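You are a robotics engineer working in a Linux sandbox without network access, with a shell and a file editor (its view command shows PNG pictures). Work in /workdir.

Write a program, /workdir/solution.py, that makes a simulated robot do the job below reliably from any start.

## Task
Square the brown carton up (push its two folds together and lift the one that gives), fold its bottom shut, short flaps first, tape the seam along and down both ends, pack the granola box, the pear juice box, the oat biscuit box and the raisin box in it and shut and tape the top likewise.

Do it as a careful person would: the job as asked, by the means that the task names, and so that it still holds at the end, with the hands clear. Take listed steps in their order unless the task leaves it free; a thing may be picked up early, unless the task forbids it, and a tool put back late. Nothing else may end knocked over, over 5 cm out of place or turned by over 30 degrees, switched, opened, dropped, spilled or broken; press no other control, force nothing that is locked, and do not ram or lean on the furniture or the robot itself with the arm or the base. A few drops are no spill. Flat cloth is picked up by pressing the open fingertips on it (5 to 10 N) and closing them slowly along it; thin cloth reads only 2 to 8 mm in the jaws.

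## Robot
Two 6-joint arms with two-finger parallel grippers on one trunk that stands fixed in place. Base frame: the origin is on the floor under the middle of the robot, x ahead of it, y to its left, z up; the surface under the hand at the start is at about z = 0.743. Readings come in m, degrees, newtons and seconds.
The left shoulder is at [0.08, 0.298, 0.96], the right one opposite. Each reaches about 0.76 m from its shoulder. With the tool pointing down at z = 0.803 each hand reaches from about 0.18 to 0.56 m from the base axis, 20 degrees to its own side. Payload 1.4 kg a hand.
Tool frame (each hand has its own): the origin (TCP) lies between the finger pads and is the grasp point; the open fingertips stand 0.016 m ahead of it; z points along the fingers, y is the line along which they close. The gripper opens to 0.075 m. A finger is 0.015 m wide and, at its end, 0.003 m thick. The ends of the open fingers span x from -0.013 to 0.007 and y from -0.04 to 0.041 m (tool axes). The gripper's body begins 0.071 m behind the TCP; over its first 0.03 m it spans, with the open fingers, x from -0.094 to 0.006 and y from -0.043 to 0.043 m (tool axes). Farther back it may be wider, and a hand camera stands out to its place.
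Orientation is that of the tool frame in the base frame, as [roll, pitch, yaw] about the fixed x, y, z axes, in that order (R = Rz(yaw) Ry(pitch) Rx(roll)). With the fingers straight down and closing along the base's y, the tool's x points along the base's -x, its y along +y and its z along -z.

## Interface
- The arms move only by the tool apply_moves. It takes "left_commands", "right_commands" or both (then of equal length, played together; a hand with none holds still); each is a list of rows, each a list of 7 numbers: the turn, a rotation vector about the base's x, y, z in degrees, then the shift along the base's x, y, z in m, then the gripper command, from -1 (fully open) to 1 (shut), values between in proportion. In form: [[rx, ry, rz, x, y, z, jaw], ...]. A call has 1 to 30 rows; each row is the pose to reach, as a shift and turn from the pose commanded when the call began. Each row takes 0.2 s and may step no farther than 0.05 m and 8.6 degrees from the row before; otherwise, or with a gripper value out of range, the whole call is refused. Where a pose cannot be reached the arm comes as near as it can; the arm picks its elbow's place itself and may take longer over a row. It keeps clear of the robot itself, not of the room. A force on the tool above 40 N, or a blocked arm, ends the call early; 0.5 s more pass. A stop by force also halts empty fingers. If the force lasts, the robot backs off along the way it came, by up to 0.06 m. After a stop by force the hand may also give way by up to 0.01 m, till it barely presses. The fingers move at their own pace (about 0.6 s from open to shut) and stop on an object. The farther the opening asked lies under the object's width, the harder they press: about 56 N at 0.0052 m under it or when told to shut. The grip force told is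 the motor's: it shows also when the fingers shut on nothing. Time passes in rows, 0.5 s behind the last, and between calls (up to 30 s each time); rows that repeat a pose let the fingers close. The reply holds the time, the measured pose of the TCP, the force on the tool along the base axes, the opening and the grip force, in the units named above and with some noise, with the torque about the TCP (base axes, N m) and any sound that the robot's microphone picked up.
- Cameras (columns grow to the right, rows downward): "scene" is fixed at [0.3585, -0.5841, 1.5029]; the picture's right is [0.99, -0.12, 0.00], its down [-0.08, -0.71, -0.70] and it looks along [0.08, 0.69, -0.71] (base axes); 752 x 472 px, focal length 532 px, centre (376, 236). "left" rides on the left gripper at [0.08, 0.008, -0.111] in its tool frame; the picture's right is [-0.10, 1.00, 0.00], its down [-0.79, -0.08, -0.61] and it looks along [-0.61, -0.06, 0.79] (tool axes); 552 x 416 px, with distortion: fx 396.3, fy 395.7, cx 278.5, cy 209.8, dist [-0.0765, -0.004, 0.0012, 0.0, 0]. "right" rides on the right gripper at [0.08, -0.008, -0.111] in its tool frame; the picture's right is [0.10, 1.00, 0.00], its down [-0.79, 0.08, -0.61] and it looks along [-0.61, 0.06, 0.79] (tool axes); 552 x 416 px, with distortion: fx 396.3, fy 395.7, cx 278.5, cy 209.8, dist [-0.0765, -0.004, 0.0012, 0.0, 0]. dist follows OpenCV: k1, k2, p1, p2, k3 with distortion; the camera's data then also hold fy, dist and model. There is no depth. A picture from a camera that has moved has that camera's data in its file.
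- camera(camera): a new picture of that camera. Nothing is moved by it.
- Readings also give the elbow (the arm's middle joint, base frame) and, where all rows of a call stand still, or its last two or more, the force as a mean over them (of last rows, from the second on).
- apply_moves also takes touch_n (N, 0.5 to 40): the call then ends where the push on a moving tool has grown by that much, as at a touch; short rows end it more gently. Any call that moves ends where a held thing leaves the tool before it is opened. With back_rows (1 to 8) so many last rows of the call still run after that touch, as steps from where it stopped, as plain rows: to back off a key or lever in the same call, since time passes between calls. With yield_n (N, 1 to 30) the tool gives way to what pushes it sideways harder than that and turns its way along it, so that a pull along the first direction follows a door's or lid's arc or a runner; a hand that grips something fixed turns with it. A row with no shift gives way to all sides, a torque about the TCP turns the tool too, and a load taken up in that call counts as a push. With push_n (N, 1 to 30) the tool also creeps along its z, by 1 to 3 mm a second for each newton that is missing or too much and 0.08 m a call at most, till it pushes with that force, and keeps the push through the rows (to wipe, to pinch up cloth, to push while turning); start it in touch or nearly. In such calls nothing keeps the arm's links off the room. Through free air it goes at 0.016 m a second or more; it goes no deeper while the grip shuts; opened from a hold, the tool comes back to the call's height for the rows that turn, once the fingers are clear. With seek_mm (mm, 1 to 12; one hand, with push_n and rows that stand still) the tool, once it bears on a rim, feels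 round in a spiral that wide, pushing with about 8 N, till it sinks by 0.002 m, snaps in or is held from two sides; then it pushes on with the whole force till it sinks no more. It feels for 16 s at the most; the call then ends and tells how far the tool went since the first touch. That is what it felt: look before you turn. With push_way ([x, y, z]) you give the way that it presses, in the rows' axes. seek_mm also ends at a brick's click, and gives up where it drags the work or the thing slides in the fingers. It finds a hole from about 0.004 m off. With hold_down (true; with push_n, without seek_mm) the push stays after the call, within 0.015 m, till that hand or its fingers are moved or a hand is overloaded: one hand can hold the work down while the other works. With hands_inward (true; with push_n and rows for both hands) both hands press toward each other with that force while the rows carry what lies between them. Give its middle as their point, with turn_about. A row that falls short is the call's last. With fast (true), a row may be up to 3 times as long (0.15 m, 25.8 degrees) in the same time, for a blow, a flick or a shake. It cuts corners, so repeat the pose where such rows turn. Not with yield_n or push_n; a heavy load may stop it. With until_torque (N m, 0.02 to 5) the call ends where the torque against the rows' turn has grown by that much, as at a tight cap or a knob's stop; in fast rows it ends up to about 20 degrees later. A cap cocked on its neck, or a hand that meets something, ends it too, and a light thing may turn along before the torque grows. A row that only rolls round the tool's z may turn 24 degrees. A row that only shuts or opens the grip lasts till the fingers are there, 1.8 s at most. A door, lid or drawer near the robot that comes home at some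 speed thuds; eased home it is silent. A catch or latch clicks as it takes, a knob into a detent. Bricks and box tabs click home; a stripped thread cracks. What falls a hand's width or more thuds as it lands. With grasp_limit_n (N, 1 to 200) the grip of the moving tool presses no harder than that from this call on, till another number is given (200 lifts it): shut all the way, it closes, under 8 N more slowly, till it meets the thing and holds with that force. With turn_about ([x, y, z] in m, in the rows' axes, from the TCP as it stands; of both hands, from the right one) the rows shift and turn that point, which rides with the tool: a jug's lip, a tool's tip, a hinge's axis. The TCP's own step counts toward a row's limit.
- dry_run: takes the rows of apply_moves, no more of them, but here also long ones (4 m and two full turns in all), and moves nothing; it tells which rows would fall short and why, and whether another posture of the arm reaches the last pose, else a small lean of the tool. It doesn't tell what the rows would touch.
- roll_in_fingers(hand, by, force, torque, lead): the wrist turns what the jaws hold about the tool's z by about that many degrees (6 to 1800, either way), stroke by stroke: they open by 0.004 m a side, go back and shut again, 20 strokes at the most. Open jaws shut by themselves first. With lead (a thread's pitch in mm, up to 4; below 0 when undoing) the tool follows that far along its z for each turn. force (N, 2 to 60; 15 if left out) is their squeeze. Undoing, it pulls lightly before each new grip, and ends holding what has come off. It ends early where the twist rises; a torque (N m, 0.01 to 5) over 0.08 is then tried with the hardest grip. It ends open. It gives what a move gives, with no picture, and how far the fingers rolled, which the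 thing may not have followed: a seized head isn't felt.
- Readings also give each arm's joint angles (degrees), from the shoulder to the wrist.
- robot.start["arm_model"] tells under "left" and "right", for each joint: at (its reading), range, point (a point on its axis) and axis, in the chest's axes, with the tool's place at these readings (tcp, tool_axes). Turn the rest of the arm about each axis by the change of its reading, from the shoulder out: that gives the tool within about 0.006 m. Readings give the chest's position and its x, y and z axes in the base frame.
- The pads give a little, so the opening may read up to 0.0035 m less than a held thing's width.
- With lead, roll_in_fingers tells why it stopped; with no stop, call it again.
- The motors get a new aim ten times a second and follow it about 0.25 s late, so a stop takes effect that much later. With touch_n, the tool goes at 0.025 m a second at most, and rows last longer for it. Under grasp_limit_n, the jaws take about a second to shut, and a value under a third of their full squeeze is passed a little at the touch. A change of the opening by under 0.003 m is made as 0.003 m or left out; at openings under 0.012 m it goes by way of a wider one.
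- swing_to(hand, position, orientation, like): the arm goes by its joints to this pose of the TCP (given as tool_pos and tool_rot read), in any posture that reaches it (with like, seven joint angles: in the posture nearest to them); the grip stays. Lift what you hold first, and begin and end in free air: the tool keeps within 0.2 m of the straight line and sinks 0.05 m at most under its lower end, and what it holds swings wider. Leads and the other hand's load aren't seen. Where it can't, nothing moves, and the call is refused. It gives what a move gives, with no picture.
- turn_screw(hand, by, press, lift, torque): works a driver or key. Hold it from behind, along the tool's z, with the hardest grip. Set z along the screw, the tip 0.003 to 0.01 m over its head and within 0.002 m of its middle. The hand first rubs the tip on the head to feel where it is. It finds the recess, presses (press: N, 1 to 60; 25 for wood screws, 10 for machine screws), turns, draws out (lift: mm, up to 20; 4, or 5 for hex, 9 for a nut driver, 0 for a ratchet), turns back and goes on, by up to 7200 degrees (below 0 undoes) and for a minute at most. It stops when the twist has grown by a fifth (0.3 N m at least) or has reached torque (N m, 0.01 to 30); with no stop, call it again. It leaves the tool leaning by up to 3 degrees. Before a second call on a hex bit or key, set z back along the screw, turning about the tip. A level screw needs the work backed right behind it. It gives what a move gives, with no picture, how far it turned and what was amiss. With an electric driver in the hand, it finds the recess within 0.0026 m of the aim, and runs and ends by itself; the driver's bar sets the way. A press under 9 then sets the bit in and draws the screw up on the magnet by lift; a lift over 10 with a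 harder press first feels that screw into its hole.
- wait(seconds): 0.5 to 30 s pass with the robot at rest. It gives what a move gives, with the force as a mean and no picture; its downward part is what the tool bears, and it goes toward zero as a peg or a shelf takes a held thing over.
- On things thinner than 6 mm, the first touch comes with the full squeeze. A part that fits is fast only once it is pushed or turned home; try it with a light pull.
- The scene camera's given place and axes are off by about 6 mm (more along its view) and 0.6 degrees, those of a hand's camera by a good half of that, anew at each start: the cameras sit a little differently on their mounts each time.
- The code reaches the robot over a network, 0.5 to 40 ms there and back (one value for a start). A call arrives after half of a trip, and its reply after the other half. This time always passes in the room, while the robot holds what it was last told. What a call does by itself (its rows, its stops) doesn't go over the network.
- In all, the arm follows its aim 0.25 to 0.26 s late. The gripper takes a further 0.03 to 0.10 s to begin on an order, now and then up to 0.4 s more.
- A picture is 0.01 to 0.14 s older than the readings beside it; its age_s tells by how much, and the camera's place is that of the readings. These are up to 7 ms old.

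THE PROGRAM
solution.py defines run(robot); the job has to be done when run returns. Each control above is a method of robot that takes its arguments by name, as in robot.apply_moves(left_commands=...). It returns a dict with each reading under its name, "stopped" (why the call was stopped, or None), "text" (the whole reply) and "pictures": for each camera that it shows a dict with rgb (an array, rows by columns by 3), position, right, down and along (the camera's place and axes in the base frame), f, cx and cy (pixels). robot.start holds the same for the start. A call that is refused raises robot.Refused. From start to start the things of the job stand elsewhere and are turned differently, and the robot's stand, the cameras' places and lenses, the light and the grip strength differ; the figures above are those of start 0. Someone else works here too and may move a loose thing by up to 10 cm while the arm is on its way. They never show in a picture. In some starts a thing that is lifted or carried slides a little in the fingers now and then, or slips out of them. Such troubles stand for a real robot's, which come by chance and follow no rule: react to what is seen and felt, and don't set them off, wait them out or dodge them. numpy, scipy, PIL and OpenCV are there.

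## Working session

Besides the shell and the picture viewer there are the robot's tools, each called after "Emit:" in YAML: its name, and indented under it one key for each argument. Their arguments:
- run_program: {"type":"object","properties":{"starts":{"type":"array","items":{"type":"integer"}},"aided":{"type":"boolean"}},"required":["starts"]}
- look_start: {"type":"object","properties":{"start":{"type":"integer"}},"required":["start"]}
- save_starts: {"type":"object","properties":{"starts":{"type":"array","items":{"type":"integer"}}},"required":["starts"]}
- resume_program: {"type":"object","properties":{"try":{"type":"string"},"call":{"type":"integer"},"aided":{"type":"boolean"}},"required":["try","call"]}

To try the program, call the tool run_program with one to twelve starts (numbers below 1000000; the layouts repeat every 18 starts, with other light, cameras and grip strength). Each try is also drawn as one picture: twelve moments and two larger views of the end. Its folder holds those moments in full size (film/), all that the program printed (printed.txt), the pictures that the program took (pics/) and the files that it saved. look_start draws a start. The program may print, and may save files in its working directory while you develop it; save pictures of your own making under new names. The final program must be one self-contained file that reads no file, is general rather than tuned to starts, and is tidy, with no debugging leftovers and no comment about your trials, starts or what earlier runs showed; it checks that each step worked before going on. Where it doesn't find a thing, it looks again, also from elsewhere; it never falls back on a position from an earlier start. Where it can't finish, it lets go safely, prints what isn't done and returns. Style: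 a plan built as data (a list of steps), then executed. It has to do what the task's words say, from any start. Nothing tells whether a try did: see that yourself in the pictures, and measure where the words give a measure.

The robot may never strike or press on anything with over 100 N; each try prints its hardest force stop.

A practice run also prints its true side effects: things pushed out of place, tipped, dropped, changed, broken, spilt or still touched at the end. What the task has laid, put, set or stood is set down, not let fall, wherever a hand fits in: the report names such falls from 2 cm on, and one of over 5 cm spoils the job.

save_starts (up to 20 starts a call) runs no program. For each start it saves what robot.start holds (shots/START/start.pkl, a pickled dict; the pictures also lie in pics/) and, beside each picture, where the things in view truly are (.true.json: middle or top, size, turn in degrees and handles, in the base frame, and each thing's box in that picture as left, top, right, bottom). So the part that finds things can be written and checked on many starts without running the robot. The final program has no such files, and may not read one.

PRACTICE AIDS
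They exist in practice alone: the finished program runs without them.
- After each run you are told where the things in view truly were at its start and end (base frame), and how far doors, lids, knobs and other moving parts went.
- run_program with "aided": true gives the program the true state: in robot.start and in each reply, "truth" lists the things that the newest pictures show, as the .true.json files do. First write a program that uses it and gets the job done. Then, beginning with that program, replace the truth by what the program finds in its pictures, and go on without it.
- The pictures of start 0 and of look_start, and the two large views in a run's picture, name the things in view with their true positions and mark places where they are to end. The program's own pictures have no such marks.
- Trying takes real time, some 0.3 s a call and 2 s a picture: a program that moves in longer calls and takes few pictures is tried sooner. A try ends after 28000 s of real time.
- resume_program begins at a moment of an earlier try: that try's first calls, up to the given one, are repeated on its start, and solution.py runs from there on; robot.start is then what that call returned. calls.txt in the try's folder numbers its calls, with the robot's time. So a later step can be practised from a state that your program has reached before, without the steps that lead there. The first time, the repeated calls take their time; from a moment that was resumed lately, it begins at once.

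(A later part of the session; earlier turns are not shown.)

```bash
cd /workdir; cut -c1-200 /tmp/fake7.txt | head -50; cat src/k_tape.py
```

```text
== mark survey 2.5 cpu 0
 [0. 0. 0. 0. 0. 0.] [0. 0. 0. 0. 0. 0.]
   peek#0 t=2 | err ? ? wall None 
  > choose_station (0.50 0.07 63) -> (0.45 0.00 20) spare 0.013 
  > plan_shift (0.50 0.07 63) -> (0.44 0.03 35)
  > plan_shift (0.44 0.03 35) -> (0.45 0.00 20)
== mark square 89.0 cpu 3
  > choose_station (0.39 0.15 20) -> (0.39 0.15 20) spare 0.024 
  > pinch_flap left at [ 87. -60. 113.] z [-0.19 -0.5  -0.84] x [-0.11  0.87 -0.49]
== mark stand 111.9 cpu 4
  > choose_station (0.37 0.08 10) -> (0.37 0.08 10) spare 0.011 
  > pinch_flap left at [ 10. 122. 120.] z [ 0.77  0.   -0.64] x [-0.64  0.   -0.77]
  > choose_station (0.37 0.08 10) -> (0.37 0.08 10) spare 0.015 
  > pinch_flap left at [ -10. -122.  120.] z [ 0.64  0.   -0.77] x [-0.77 -0.   -0.64]
  > choose_station (0.37 0.08 10) -> (0.46 -0.02 0) spare 0.039 
  > pinch_flap left at [-87. -15. 123.] z [ 0.   -0.5  -0.87] x [-0.    0.87 -0.5 ]
== mark shorts 198.8 cpu 6
  > choose_station (0.46 -0.02 0) -> (0.45 -0.03 56) spare 0.015 
  > choose_station (0.46 -0.02 0) -> (0.45 -0.03 56) spare 0.015 
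  > plan_shift (0.46 -0.02 0) -> (0.45 -0.03 56)
  > choose_station (0.44 -0.03 56) -> (0.44 -0.03 56) spare 0.024 
  > pinch_flap left at [ 87.  15. 123.] z [ 0.   -0.5  -0.87] x [-0.    0.87 -0.5 ]
== mark longs 286.5 cpu 21
  > choose_station (0.44 -0.03 56) -> (0.44 -0.03 56) spare 0.015 
tape the bottom: the tape gun is out of reach
== mark fail1 286.5 cpu 22
== mark rec1 293.0 cpu 22
  > choose_station (0.44 -0.03 56) -> (0.44 -0.03 56) spare 0.015 
tape the bottom: the tape gun is out of reach
== mark fail2 293.0 cpu 23
== mark rec2 299.5 cpu 23
  > choose_station (0.44 -0.03 56) -> (0.44 -0.03 56) spare 0.015 
tape the bottom: the tape gun is out of reach
== mark fail3 299.5 cpu 24
== mark rec3 306.0 cpu 24
  > choose_station (0.44 -0.03 56) -> (0.44 -0.03 56) spare 0.015 
tape the bottom: the tape gun is out of reach
== mark fail4 306.0 cpu 25
== mark rec4 312.5 cpu 25
  > choose_station (0.44 -0.03 56) -> (0.44 -0.03 56) spare 0.015 
tape the bottom: the tape gun is out of reach
== mark fail5 312.5 cpu 26
== mark rec5 319.0 cpu 26
  > choose_station (0.44 -0.03 56) -> (0.44 -0.03 56) spare 0.015 
tape the bottom: the tape gun is out of reach
== mark fail6 319.0 cpu 27
== mark rec6 325.5 cpu 27
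  > choose_station (0.44 -0.03 56) -> (0.44 -0.03 56) spare 0.015 
tape the bottom: the tape gun is out of reach
== mark fail7 325.5 cpu 28


# ---------------------------------------------------------------- taping

GUN_LEAN, GUN_ROLL = vec(10, 0, -12, 22, 34, 10, -10, -25), vec(0, 0, 0, 0, 0, 180, 180, 180)
CARRYING = Grasp(vec(np.where(GUN_ROLL, -0.065, -0.08), HANDLE[1], 0.025), Ry(180 - GUN_LEAN) @ Rz(GUN_ROLL))
TAPING = Grasp(vec(-0.06, HANDLE[1], 0.025), Ry(170) @ Rz(180))     # the only one with which the roller gets round
HANGING = np.array([[0, 0, -1], [0, -1, 0], [-1, 0, 0]])            # the gun's axes over a seam that runs along y
TAPE_WIDTH = 0.048
TAPE_DOWN = 0.059                                                   # how far the roller goes down each end


def roller_at(carton, along, down, bearing, lean, force=0.0, gap=0.0):
    """The aim for the roller on the seam; it lies off the carton by `bearing` from straight up.

    At the left end the hand dips, which keeps its camera above the robot's body.
    """
    normal = carton.R @ vec(0, sin(bearing), cos(bearing))
    spot = carton.at(0, along * (LENGTH + CARD) / 2, (HEIGHT + CARD) / 2 - down) + (ROLLER_RADIUS + gap) * normal
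    R = carton.R @ Ry(11 * (bearing > 0)) @ Rx(lean) @ HANGING @ TAPING.R
    return Aim(spot, R, -force * normal, TAPING.in_tool(ROLLER))


# The roller's way as (along, down, bearing, lean, force, gap). It eases off round the edges, where it would shoot ahead.
BEFORE_THE_END, IN_SIGHT = (-1, -0.04, -90, 28, 0, 0.04), (-0.5, 0, 0, 5, 0, 0.035)
UP_THE_END = [(-1, TAPE_DOWN, -90, 32, 5), (-1, 0.03, -90, 32, 5), (-1, 0.011, -90, 32, 4)]
ONTO_THE_TOP = [(-1, 0.003, -90, 32, 1), (-1, -0.008, -90, 32, 0)]
FIRST_HALF = [(-0.9, 0, 0, 30, 0, 0.008), (-0.9, 0, 0, 30, 3), (-0.88, 0, 0, 28, 7),
              (-0.7, 0, 0, 16, 7), (-0.45, 0, 0, 3, 7), (-0.2, 0, 0, 0, 7)]
SECOND_HALF = [(0.15, 0, 0, 0, 7), (0.42, 0, 0, -9, 7), (0.64, 0, 0, -26, 7)]
OFF_THE_TOP = [(0.8, 0, 0, -35, 7), (0.92, 0, 0, -42, 5), (0.96, 0, 0, -47, 0),
               (1, -0.004, 90, -52, 0, 0.012), (1, 0.02, 90, -52, 0, 0.014)]
DOWN_THE_END = [(1, down, 90, -52, 5.5) for down in (0.02, 0.04, TAPE_DOWN, 0.035, 0.008)]


class Roller:
    """Runs the roller along the carton: it gives way across the surface and keeps to its line along it."""

    def __init__(self, bench):
        self.bench, self.point, self.felt, self.trim = bench, TAPING.in_tool(ROLLER), ZERO, ZERO

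    def at(self, *mark, **how):
        return replace(roller_at(self.bench.carton, *mark, **how), point=self.point)

    def sight(self):
        """Find where the roller really hangs, by the orange tape on it; the left camera looks along the seam."""
        robot = self.bench.robot
        robot.move(step=0.015, turn=5, right=self.at(*IN_SIGHT))
        robot.settle('right')
        view = self.bench.glance((0.004, 1.5, 0.5, 0.1))[0][0]
        x, z = np.meshgrid(np.arange(-40, 41) * 0.002, np.arange(-25, 26) * 0.002)
        offsets = turned(self.bench.carton.R, vec(x, 0, z))
        orange = sample(view.tones, view.project(robot.place('right') + offsets))[..., 1:].sum(axis=-1) > 0.85
        orange &= z > -IN_SIGHT[-1]
        band = (np.abs(x) < TAPE_WIDTH / 2) & (np.abs(z) < ROLLER_RADIUS)
        beside = (np.abs(x) < TAPE_WIDTH / 2 + 0.01) & (np.abs(z + 0.005) < ROLLER_RADIUS + 0.005) & ~band
        match = cv2.filter2D(np.float32(orange), -1, np.float32(band) - beside) / band.sum()
        offset = offsets.reshape(-1, 3)[match.argmax()]
        if match.max() < 0.5 or norm(offset) > 0.04:
            raise Failed('the tape gun sits askew in the jaws')
        self.point = self.point + offset @ robot.aim('right').R

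    def go(self, *marks):
        aims = [self.at(*mark) for mark in marks]
        self.bench.robot.move(step=0.007, turn=5, right=[aim.shifted(self.felt + self.trim, aim.force) for aim in aims])

    def reaches(self, mark):
        """Go to a mark, and learn from where the roller gets to."""
        aim, normal = self.at(*mark), self.bench.carton.R @ Rx(-mark[2]) @ UP
        self.go(mark)
        miss = self.bench.robot.place('right') - aim.p - self.felt
        across = (miss @ normal) * normal
        if norm(miss - across) > 0.016 or norm(across) > 0.03:
            self.trim = ZERO
            return False
        if norm(aim.force) > 4.5:
            self.felt = np.clip(self.felt + 0.6 * across, -0.02, 0.02)
        self.trim = self.trim - 0.6 * miss
        self.trim = self.trim - (self.trim @ normal) * normal
        return norm(across) < 0.016

    def run(self, marks):
        """Where the roller catches or slips, it is brought to the mark without pressure and pressed on again."""
        for mark in marks:
            if not any(self.reaches(aim) and aim is mark for aim in (mark, mark, (*mark[:4], 0, 0.018), mark, mark)):
                raise Failed('the roller has left its line')


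def seam_holds(bench, carton):
    """The room to spare for taping, and how the left hand holds the flaps down for each half of the seam."""
    robot, around = bench.imagined().robot, bench.surroundings(GUN)
    robot.arms['right'].carry(*load_of(GUN, TAPING))
    robot.arms['right'].opening = 0.0
    choices = [((0, 0.075), (-90, 55, 0), combinations((0, -15, 15, 30), (0, 10, -7), (0,)), FULL_OPENING,
                UP_THE_END[::2] + FIRST_HALF[1::2]),
               ((0.07, 0.05), (-150, 25, -70), combinations(range(-15, 61, 15), (0, 10, 20, -7), (0, 35, 70)), 0.0,
                SECOND_HALF[::2] + OFF_THE_TOP[2:4] + DOWN_THE_END[2:3])]
    shut, holds, least = around + carton.shut().blocks(), [], 1.0
    for spot, posture, changes, opening, marks in choices:
        robot.arms['left'].opening = opening
        aims = Aim(carton.at(*spot, HEIGHT / 2 + CARD), carton.R @ slant(*(vec(*changes) + posture).T))
        way = [roller_at(carton, *mark) for mark in marks]
        spare = robot.comfort('left', [(aims, shut)] + [(aims, [], robot.arms['right'].joints(aim)[0]) for aim in way])
        best = np.argmax(np.minimum(spare, ENOUGH) - norm(vec(*changes)) / 10000)
        least = min(least, spare[best], robot.comfort('right', [(aim, around) for aim in way])[0])
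        holds.append(aims[best])
    return least, holds


def room_to_tape(bench, carton):
    return seam_holds(bench, carton)[0]


def room_round_gun(bench, guns):
    """How far the gun would stay from all other things and from the table's edge at each of many poses."""
    parts = np.array([guns.place + turned(Rz(guns.yaw), part) for part in (HANDLE - 0.02 * EX, ROLL, ROLLER)])
    others = bench.surroundings(GUN)[1:] + [bench.carton.footprint()]
    return np.minimum(distance_to(others, parts) - 0.06, bench.from_edge(parts) - 0.01).min(axis=0)


def draw_gun_near(bench):
    """Slide the gun, with fingertips on its roll, to where its handle is easier to reach."""
    gun, shifts = bench.things[GUN], 0.07 * direction(np.arange(0, 360, 15))
    guns = replace(gun, place=gun.place + shifts)
    ease = np.max([ease_of(bench, 'right', guns, grasp) for grasp in CARRYING], axis=0)
    for shift in shifts[np.argsort(-np.minimum(ease, room_round_gun(bench, guns)))][:8]:
        merit, aim = drag_aim(bench, 'right', gun, shift)
        if merit:
            drag(bench, replace(gun, place=gun.place + shift), 'right', aim, 8)
            return
    raise Failed('the tape gun is out of reach')


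def move_gun(bench, guns, merit):
    """Carry the gun to the best of many poses, among those that one grasp can bring it to."""
    for _ in range(5):
        if ease_of(bench, 'right', bench.things[GUN], CARRYING).max() < 0.004:
            draw_gun_near(bench)
    spare = np.array([np.minimum(now, ease_of(bench, 'right', guns, grasp) if now > 0 else np.zeros(len(merit)))
                      for now, grasp in zip(ease_of(bench, 'right', bench.things[GUN], CARRYING), CARRYING)])
    score = np.where(spare > 0.003, merit + np.minimum(spare, 0.014) - np.abs(GUN_LEAN - 10)[:, None] / 20000, -np.inf)
    grasp, best = np.unravel_index(np.argmax(score), score.shape)
    if score.max() == -np.inf:
        raise Failed('there is no place for the tape gun')
    pick_up(bench, 'right', GUN, CARRYING[grasp])
    put_down(bench, 'right', CARRYING[grasp], Thing(GUN, guns.place[best], guns.yaw[best]))


def lay_gun_ready(bench):
    """Lay the gun where the right hand can take it for taping, out of the carton's way."""
    if ease_of(bench, 'right', bench.things[GUN], TAPING)[0] < 0.002:
        x, y, yaw = combinations(np.arange(0.15, 0.63, 0.025), np.arange(-0.7, -0.14, 0.025), range(-10, 141, 10))
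        guns = Thing(GUN, vec(x, y, bench.z), yaw)
        spare = np.minimum(ease_of(bench, 'right', guns, TAPING), room_round_gun(bench, guns))
        move_gun(bench, guns, np.where(spare > 0.003, np.minimum(spare, 0.014) - 0.02 * np.hypot(x - 0.4, y + 0.52), -np.inf))


def put_gun_back(bench):
    """Lay the gun where it was found, or as near to that as the arm reaches."""
    gun, home = bench.things[GUN], bench.gun_home
    if norm(gun.place - home.place) > 0.02 or abs(wrap(gun.yaw - home.yaw)) > 12:
        x, y, turn = combinations(np.arange(-10, 11) / 100, np.arange(-10, 11) / 100, range(-20, 21, 10))
        move_gun(bench, Thing(GUN, home.place + vec(x, y, 0), wrap(home.yaw + turn)), -2 * np.hypot(x, y) - np.abs(turn) / 500)


def tape_contrast(carton, views, marks):
    """How much more orange or shiny than the card beside them places on the seam look; -1 where no view shows them."""
    along, down, bearing = np.transpose(marks)
    normals = turned(carton.R, vec(0, sin(bearing), cos(bearing)))
    points = carton.at(vec(-0.04, -0.008, 0.008, 0.04)[:, None], along * (LENGTH + CARD) / 2, (HEIGHT + CARD) / 2 - down)
    contrast = np.full(len(marks), -1.0)
    for view in views:
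        tones = sample(view.tones, view.project(points))
        shine, red, yellow = tones.T @ vec(-0.5, 0.5, 0.5, -0.5)
        on_card = view.shows(points).all(axis=0) & (np.ptp(tones[..., 0], axis=0) < 0.8)
        seen = on_card & (np.sum(unit(view.place - points[1]) * normals, axis=-1) > 0.3)
        contrast = np.maximum(contrast, np.where(seen, red + yellow + 1.7 * np.maximum(shine, 0), -1))
    return contrast


def check_tape(bench):
    """Look for bare places along the seam and down its left end."""
    centre = bench.carton.centre
    bench.robot.travel(bench.obstacles(), 0.0, left=bench.lookout('left', centre), right=bench.lookout('right', centre + 0.12 * UP))
    views, _ = bench.glance((0.01, 4, 0.5, 0.1), [bench.carton, bench.carton.sprung()])
    marks = [(along, 0, 0) for along in np.linspace(-0.9, 0.9, 19)] + [(1, down, 90) for down in (0.015, 0.027, 0.04)]
    contrast = tape_contrast(bench.carton, views, marks)
    if np.any(contrast[contrast > -1] < 0.07):
        raise Failed('the seam is not taped all the way')


def tape_seam(bench):
    """Run the gun up the right end, along the seam and down the left end, while the left hand holds the flaps down.

    No camera sees the right end, so there the tape has to be heard coming off the roll.
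    """
    bring_carton(bench, TAPING_PLACE, room_to_tape)
    lay_gun_ready(bench)
    robot, carton = bench.robot, bench.carton
    both, edge = seam_holds(bench, carton)[1]
    pick_up(bench, 'right', GUN, TAPING)
    roller = Roller(bench)
    robot.travel(bench.obstacles(GUN), pace=0.8, right=roller.at(*BEFORE_THE_END))
    robot.travel(bench.obstacles(GUN), FULL_OPENING, left=both.shifted(0.08 * UP))
    press = np.interp(norm((both.p - ARM_BASE['left']) * LEVEL), (0.35, 0.5), (14, 21))      # near its base an arm adds to it
    robot.move(step=0.01, left=[both.shifted(0.025 * UP, -press / 2 * UP), both.shifted(ZERO, -press * UP)])
    bench.carton = carton.shut()
    roller.sight()
    robot.move(step=0.02, turn=5, right=[roller.at(*BEFORE_THE_END), roller.at(*UP_THE_END[0][:4], gap=0.03)])
    robot.settle('right')
    robot.heard = ''
    roller.run(UP_THE_END[:2])
    if robot.heard.rfind('rip') <= robot.heard.rfind('snap'):
        raise Failed('the tape does not take')
    robot.heard = ''
    roller.run(UP_THE_END[2:])
    roller.go(*ONTO_THE_TOP)
    roller.run(FIRST_HALF)
    robot.move(left=both.shifted(0.04 * UP))
    robot.travel(bench.obstacles(GUN), 0.0, left=edge.shifted(0.035 * UP))
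    robot.move(step=0.01, left=[edge.shifted(0.004 * UP), edge.shifted(ZERO, -15 * UP)])
    roller.felt = roller.felt * UP
    roller.run(SECOND_HALF)
    roller.go(*OFF_THE_TOP)
    roller.run(DOWN_THE_END[:1])
    torn = 'snap' in robot.heard
    roller.run(DOWN_THE_END[1:])
    robot.move(step=0.012, right=roller.at(*DOWN_THE_END[-1][:4], gap=0.035))
    robot.move(left=edge.shifted(0.04 * UP))
    robot.travel(bench.obstacles(GUN), FULL_OPENING, left=bench.lookout('left', carton.centre, 45))
    put_down(bench, 'right', TAPING, bench.things[GUN])
    check_tape(bench)
    if torn:
        raise Failed('the tape has torn on the way')
```

```bash
cd /workdir && cat src/m_station.py src/g_shift.py src/l_boxes.py
```

```text
# ---------------------------------------------------------------- making room for a piece of work

SEARCHED = (-5, 4.1), (-5, 6.1), (-3, 3.1)         # how many steps in x, y and yaw a station may lie from the usual one


def choose_station(bench, usual, room_for, stuck, step=1.0):
    """Where a piece of work is best done, and a test for whether a box hinders it there.

    usual is the (x, y, yaw) that suits the arms; room_for(bench, carton) gives the room that the work has to spare;
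    stuck names the boxes for which there is no other place.
    """
    carton, bare = bench.carton, bench.imagined(*(bench.things[name] for name in stuck))

    def hinders(station, spare, box, *others):
        gaps = [distance_to(box.blocks(), carton.toward(station, k, k).outline() + 0.02 * UP).min() for k in np.linspace(0, 1, 5)]
        return (min(gaps) < min(0.02, gaps[0] - 0.002)
                or room_for(bench.imagined(box, *others), station) < min(0.8 * spare, 0.012))

    options = [(0.08 + math.hypot(x, y) + (abs(turn) + turn ** 2 / 10) / 400,
                replace(carton, place=vec(usual[0] + x, usual[1] + y, bench.z), yaw=usual[2] + turn))
               for x, y, turn in vec(*combinations(*(np.arange(*span, step) for span in SEARCHED))) * (0.03, 0.04, 10)]
    least, best = math.inf, None
    for cost, station in [(0.0, carton)] + sorted(options, key=lambda option: option[0]):
        if cost > least or (free := bare.free_round(station) + 0.01 * (station is carton)) < 0.012:
            continue
        spare = room_for(bare, station)
        cost += 2500 * max(0.0, 0.018 - spare) ** 2 + 10 * max(0.0, 0.02 - free)
        if spare > 0 and cost < least:
            test = functools.partial(hinders, station, spare)
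            cost += 100 * max(0.0, HOLDABLE - two_tip_hold(bare, [station], 90)[0]) * (station is not carton)
            cost += sum(0.4 if box.name in stuck else 0.07 for box in filter(test, bench.loose_boxes()))
            if cost < least:
                least, best = cost, (station, test)
    if least > 0.7 and step == 1:
        return choose_station(bench, usual, room_for, stuck, 0.5)
    if best is None:
        raise Failed('there is no place on the table for this work')
    return best


def clear_station(bench, usual, room_for, stuck=()):
    """Choose where to do a piece of work, and clear away the boxes that hinder it there.

    Boxes on the right go at once, while the carton is flat: later it would shut them off from the left hand.
    """
    def harmless(box):
        return box.name in stuck or not hinders(box, *staying)

    def also_on_the_left(box):
        return box.place[1] > 0.07 and not hinders(box, *staying)

    (station, hinders), staying = choose_station(bench, usual, room_for, stuck), []
    for name in [box.name for box in sorted(bench.loose_boxes(), key=hinders)]:
        wishes = [also_on_the_left] * bench.carton.flat + [harmless]
        if not any(suits(bench.things[name]) or move_box(bench, name, suits) for suits in wishes):
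            return clear_station(bench, usual, room_for, (*stuck, name))
        staying.append(bench.things[name])
    return station


def bring_carton(bench, usual, room_for):
    """Bring the carton to where a piece of work can be done."""
    station = clear_station(bench, usual, room_for)
    for shifts in itertools.count():
        near = miss_between(bench.carton, station) < 0.03
        if room_for(bench, bench.carton) > (0.0 if near or shifts > 3 else 0.012) and (near or shifts):
            return
        if shifts > 4:
            raise Failed('the carton does not get to where there is room')
        (carry_by_flap if bench.carton.shears else shift_carton)(bench, station)


# ---------------------------------------------------------------- moving the carton between two fingertips

ENOUGH = 0.02       # room to spare beyond which one posture is as good as another
HOLDABLE = 0.005    # the least room with which the fingertips hold the carton well


def slips(aims):
    """Which fingertips would meet the card with their narrow side, which does not grip."""
    return np.abs(aims.R[..., 0] @ unit(aims.force)) > 0.2


def side_of(carton, bearing, aside):
    """Where a fingertip meets the side of the carton that faces a bearing, and which way it pushes."""
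    height = 0.0 if carton.flat else carton.centre[2] - carton.place[2] + 0.02 * abs(cos(carton.tip))
    spot = Rz(bearing) @ vec(1, aside, 0) * (carton if carton.flat else replace(carton, skew=0.0)).half_extent()
    return carton.place + Rz(carton.yaw) @ spot + height * UP, -direction(carton.yaw + bearing)


def two_tip_hold(bench, path, bearing, aside=0.0):
    """The best way for both hands to hold the carton along a path, the left one on the side facing a bearing."""
    robot, stages, least = bench.robot, [{} for _ in path], 1.0
    swivel, dip, roll, share = combinations(range(-90, 91, 15), (25, 40, 55, 70, 85), (0, 180), (0, 0.5, 1))
    for hand, facing in (('left', bearing), ('right', bearing + 180)):
        tests = []
        for carton, stage in zip(path, stages):
            spot, inward = side_of(carton, facing, aside * SIDE[hand])
            R = slant(path[0].yaw + facing + 180 + swivel + share * (carton.yaw - path[0].yaw), dip)
            other = robot.arms['left'].joints(stage['left'])[0] if stage else None
            tests.append((Aim(spot, R @ Rz(heading(inward @ R) + 90 + roll), inward), bench.surroundings() + carton.blocks(), other))
        ends = [(aims.shifted(-0.03 * aims.force), *rest) for aims, *rest in (tests[0], tests[-1])]
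        spare = robot.comfort(hand, tests + ends, 0.0)
        # A tip that leans into its push rises as the wrist gives, and would slip over a flat carton.
        awkward = np.abs(cos(swivel) * sin(2 * dip)) / 100 if path[0].flat else np.abs(dip - 45) / 30000
        best = np.argmax(np.minimum(spare, ENOUGH) - awkward - np.abs(swivel) / 30000)
        least = min(least, spare[best], bench.from_edge(ends[0][0].p) if path[0].flat else 1.0)
        for stage, (aims, *_) in zip(stages, tests):
            stage[hand] = aims[best]
    return least, stages


def miss_between(carton, goal):
    return norm((carton.place - goal.place) * LEVEL) + 0.003 * abs(carton.yaw - goal.yaw)


def plan_shift(bench, goal):
    """The path that brings the carton nearest to the goal in one hold, and the hands' aims along it."""
    start, things = bench.carton, bench.surroundings()[1:]
    spots = [replace(goal, place=goal.place + vec(x, y, 0)) for x, y in ((0, 0), (-0.06, 0), (-0.1, 0.06))]
    paths = [[start.toward(spot, shift * min(1, k * haste), turn * k ** haste) for k in np.linspace(0, 1, 5)]
             for spot in spots for shift, turn, haste in zip(*combinations((1, 0.5), (1, 0.65, 0.35, 0), (1, 2)))]
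    options, asides = [], (0, 0.65, -0.65) if start.flat else (0,)
    bearings = (90, 0, 180) if start.flat or start.tip != -90 else (90,)
    for path in sorted(paths, key=lambda path: miss_between(path[-1], goal)):
        gaps = [distance_to(things, carton.outline() + 0.01 * UP).min() for carton in path]
        if (min(gaps) < min(0.008, gaps[0] - 0.003) or bench.from_edge(path[-1].place) < 0.06
                or miss_between(path[-1], goal) > 0.9 * miss_between(start, goal)):
            continue
        for aside, bearing in itertools.product(asides, bearings):
            options.append((*two_tip_hold(bench, path, bearing, aside), path))
            if options[-1][0] > (3 if start.flat else 1) * HOLDABLE:
                return options[-1][1:]
    if not options or max(option[0] for option in options) < 0:
        raise Failed('there is no way to slide the carton')
    return max(options, key=lambda option: option[0])[1:]


def each(stage, change):
    return {hand: change(aim) for hand, aim in stage.items()}


def land_on_table(bench, stage):
    """Bring shut fingertips down on the table; gives how far above their aims they come to rest."""
    robot = bench.robot
    robot.travel(bench.obstacles(), 0.0, **each(stage, lambda aim: aim.shifted(0.07 * UP)))
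    robot.move(step=0.012, rest=0, **each(stage, lambda aim: aim.shifted(0.035 * UP)))
    robot.move(step=0.004, rest=2, **each(stage, lambda aim: aim.shifted(-0.008 * UP)))
    return {hand: (robot.place(hand) - aim.p) * UP for hand, aim in stage.items()}


def shift_carton(bench, goal):
    """Slide and turn the carton on the table, as far toward the goal as one hold allows."""
    robot, carton = bench.robot, bench.carton
    stages, path = plan_shift(bench, replace(carton, place=goal.place, yaw=goal.yaw))
    beside = each(stages[0], lambda aim: aim.shifted(-0.028 * aim.force))
    if carton.flat:
        rise = land_on_table(bench, beside)
        stages = [{hand: aim.shifted(rise[hand], aim.force) for hand, aim in stage.items()} for stage in stages]
    else:
        robot.travel(bench.obstacles(), 0.0, **beside)
    squeeze, press = (7, 3 * UP) if carton.flat else (3.5 + 2.5 * carton.based + len(bench.packed), ZERO)
    held = [each(stage, lambda aim: replace(aim, force=squeeze * aim.force - press)) for stage in stages]
    robot.follow([each(held[0], lambda aim: replace(aim, force=share * aim.force)) for share in np.linspace(0, 1, 8)], step=0.005)
    off, inward = {hand: robot.place(hand) - held[0][hand].p for hand in SIDE}, stages[0]['left'].force
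    shoved = sum(off.values()) / 2 @ inward * inward
    ends = {hand: held[-1][hand].p + Rz(path[-1].yaw - carton.yaw) @ (off[hand] - shoved) for hand in SIDE}
    bench.carton = path[-1]
    robot.follow(held[1:], step=0.014)
    for _ in range(3):
        lag = {hand: (ends[hand] - robot.place(hand)) * LEVEL for hand in SIDE}
        if not 0.004 < max(map(norm, lag.values())) < 0.07:
            break
        robot.move(step=0.008, **{hand: robot.aim(hand).shifted(lag[hand], robot.aim(hand).force) for hand in SIDE})
    robot.move(step=0.012, **each(stages[-1], lambda aim: aim.shifted(-0.03 * aim.force)))
    robot.move(rest=0, **each(stages[-1], lambda aim: aim.shifted(0.03 * (UP - aim.force))))
    bench.look()


# ---------------------------------------------------------------- moving the boxes on the table

BOX_LEAN, BOX_OFFSET = combinations((0, 10, 20, 25, 30, 35, 40, 45), (-0.015, 0, 0.015))


def box_grasps(name):
    """Grasps across a box's width, the fingers leaning toward its x."""
    return Grasp(vec(BOX_OFFSET, 0, max(SIZE[name][2] - 0.008, 0.021)), Ry(180 - BOX_LEAN))


def both_ways(box):
    return [box, replace(box, yaw=box.yaw + 180)]


def ease_of_grasps(bench, box):
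    return ease_of(bench, 'left', box, box_grasps(box.name))


def free_spots(bench, box, x, y, yaw):
    """How far a box would stay from all other things and from the table's edge at each of many poses."""
    along, across = combinations(np.linspace(-0.5, 0.5, 5), (-0.5, 0, 0.5))
    points = vec(x, y, bench.z + 0.01)[:, None] + turned(Rz(yaw)[..., None, :, :], vec(along, across, 0) * SIZE[box.name])
    others = bench.surroundings(box.name)[1:] + [bench.carton.footprint()]
    return np.minimum(distance_to(others, points), 3 * bench.from_edge(points)).min(axis=-1)


def drag_aim(bench, hand, thing, shift):
    """The merit of the best way for shut fingertips to slide a thing by a shift, and their aim; 0 where there is none."""
    dip, roll, swivel = combinations((30, 35, 40, 50, 60, 80, 100, 120), (-90, -70, 0, 70, 90), (-20, 0, 20))
    outward = unit((thing.place - ARM_BASE[hand]) * LEVEL)
    spots = SIZE[thing.name] * (UP + np.clip((dip[:, None] - 80) / 200, -0.1, 0.2) * outward @ Rz(thing.yaw))
    aims = Aim(thing.at(ROLL + 0.027 * UP if thing.name == GUN else spots), slant(heading(outward) + swivel, dip, roll), -UP)
    obstacles = bench.obstacles(thing.name)
    stages = [(aims.shifted(by), obstacles) for by in (0.04 * UP, -0.012 * unit(shift), shift / 2, shift)]
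    spare = bench.robot.comfort(hand, stages, 0.0) - slips(aims)
    merit = (spare > 0.004) * (1 + np.minimum(spare, ENOUGH) - (np.abs(dip - 80) + np.abs(swivel)) / 10000)
    return merit.max(), aims[merit.argmax()]


def drags_for(bench, box):
    """Ways to slide a box with fingertips on its top, as (goal, hand, aim); first those that leave it easiest to grasp."""
    options = []
    for length, azimuth in zip(*combinations((0.04, 0.08, 0.12, 0.16, 0.2, 0.25), range(0, 360, 20))):
        shift = length * direction(azimuth)
        x, y, _ = (box.place + np.linspace(0, 1, 8)[:, None] * shift).T
        gaps = free_spots(bench, box, x, y, box.yaw)
        if gaps.min() < min(0.01, gaps[0] - 0.002) or gaps[-1] < 0.01:
            continue
        goal = replace(box, place=box.place + shift)
        ease = min(max(ease_of_grasps(bench, way).max() for way in both_ways(goal)), ENOUGH)
        for hand in SIDE:
            merit, aim = drag_aim(bench, hand, box, shift)
            if merit:
                options.append((merit + ease - length / 100, goal, hand, aim))
    return [option[1:] for option in sorted(options, key=lambda option: -option[0])]


def drag(bench, goal, hand, aim, press=5):
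    """Slide a thing to a goal with shut fingertips that press on its top at an aim.

    The strokes are short and begin behind that place, so that fingertips which slip neither tip it over nor drop off it.
    Fingers that lean into the stroke wedge themselves down, so they are pressed less.
    """
    robot, name, origin = bench.robot, goal.name, bench.things[goal.name]
    look_at(bench, hand, name)
    thing = still_there(bench, origin)
    robot.travel(bench.obstacles(), 0.0, **{hand: aim.shifted(thing.place - origin.place + 0.04 * UP)})
    robot.settle(hand)
    for _ in range(2 + int(norm(goal.place - origin.place) / 0.02)):
        stroke = (goal.place - thing.place) * min(1, 0.03 / norm(goal.place - thing.place))
        start = aim.shifted(thing.place - origin.place - 0.4 * stroke)
        robot.move(step=0.015, rest=0, **{hand: start.shifted(0.018 * UP)})
        force = press * np.interp(aim.R[:, 2] @ unit(stroke), (0, 0.5), (1, 0.4)) * (unit(stroke) / 3 - UP)
        robot.move(step=0.004, rest=0, **{hand: [start.shifted(ZERO, -share * UP) for share in (0, 0.7, 1.4)]})
        robot.move(step=0.006, **{hand: [start.shifted(share * stroke - 0.002 * UP, force) for share in (0.25, 1)]})
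        robot.move(step=0.015, **{hand: start.shifted(stroke + 0.035 * UP)})
        bench.things[name] = replace(thing, place=thing.place + stroke)
        bench.spot(name, [bench.view(hand), bench.view('scene')])
        astray, thing = norm(bench.things[name].place - thing.place - stroke / 2) > 0.03, bench.things[name]
        if astray or norm(goal.place - thing.place) < 0.009:
            break
    look_at(bench, hand, name)


def carry_for(bench, box, suits):
    """How the left hand can carry a box to a place that suits, as (the box, grasp, goal); None where it cannot."""
    ease = [ease_of_grasps(bench, way) for way in both_ways(box)]
    x, y, aside = combinations(np.arange(0.2, 0.72, 0.025), np.arange(-0.15, 0.7, 0.02), range(-60, 91, 30))
    reach = vec(x, y, 0) - ARM_BASE['left'] * LEVEL
    gaps = free_spots(bench, box, x, y, heading(reach) + aside)
    merit = (3 * np.minimum(gaps, 0.04) + np.minimum(y, 0.27) - np.maximum(np.abs(norm(reach) - 0.42), 0.08)
             - np.abs(aside) / 2000 - 0.1 * norm(vec(x, y, bench.z) - box.place))
    for i in [i for i in np.argsort(-merit) if gaps[i] > 0.02][:400 if np.max(ease) > 0.004 else 0]:
        goal = Thing(box.name, vec(x[i], y[i], bench.z), heading(reach[i]) + aside[i])
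        spare = np.minimum(ease, ease_of_grasps(bench, goal) - 0.005)
        if spare.max() > 0.004 and suits(goal):
            way, best = np.unravel_index(np.argmax(np.minimum(spare, ENOUGH) - np.abs(BOX_OFFSET) / 5 - BOX_LEAN / 30000), spare.shape)
            return both_ways(box)[way], box_grasps(box.name)[best], goal
    return None


def move_box(bench, name, suits):
    """Bring a box to where suits(box) holds, if possible within easy reach of the left hand; tells whether it is there."""
    for _ in range(4):
        box = bench.things[name]
        if carry := carry_for(bench, box, suits):
            bench.things[name], grasp, goal = carry
            pick_up(bench, 'left', name, grasp)
            put_down(bench, 'left', grasp, goal)
            return True
        drags = drags_for(bench, box)
        within_grasp = max(ease_of_grasps(bench, way).max() for way in both_ways(box)) > 0.004
        chosen = next(itertools.chain((way for way in drags[:6] if suits(way[0]) or carry_for(bench, way[0], suits)),
                                      (way for way in drags[6:] if suits(way[0])), () if within_grasp else drags), None)
        if chosen is None:
            return False
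        drag(bench, *chosen)
        if suits(bench.things[name]):
            return True
    return False
```

```bash
cd /workdir && cat src/[a-y]_*.py > solution.py && python3 -c "import solution" && head -30 solution.py
```

```text
import contextlib
import copy
import functools
import itertools
import math
import re
from dataclasses import dataclass, field, replace

import cv2
import numpy as np
from scipy import linalg, optimize
from scipy.spatial.transform import Rotation


class Failed(Exception):
    """A step did not work."""


# ---------------------------------------------------------------- geometry
# Lengths are in metres, angles in degrees. Most functions also take whole arrays of candidates.

def vec(*values):
    return np.stack(np.broadcast_arrays(*values), axis=-1).astype(float)


ZERO, EX, EY, UP = vec(0, 0, 0), vec(1, 0, 0), vec(0, 1, 0), vec(0, 0, 1)
LEVEL = EX + EY


def norm(v):
```

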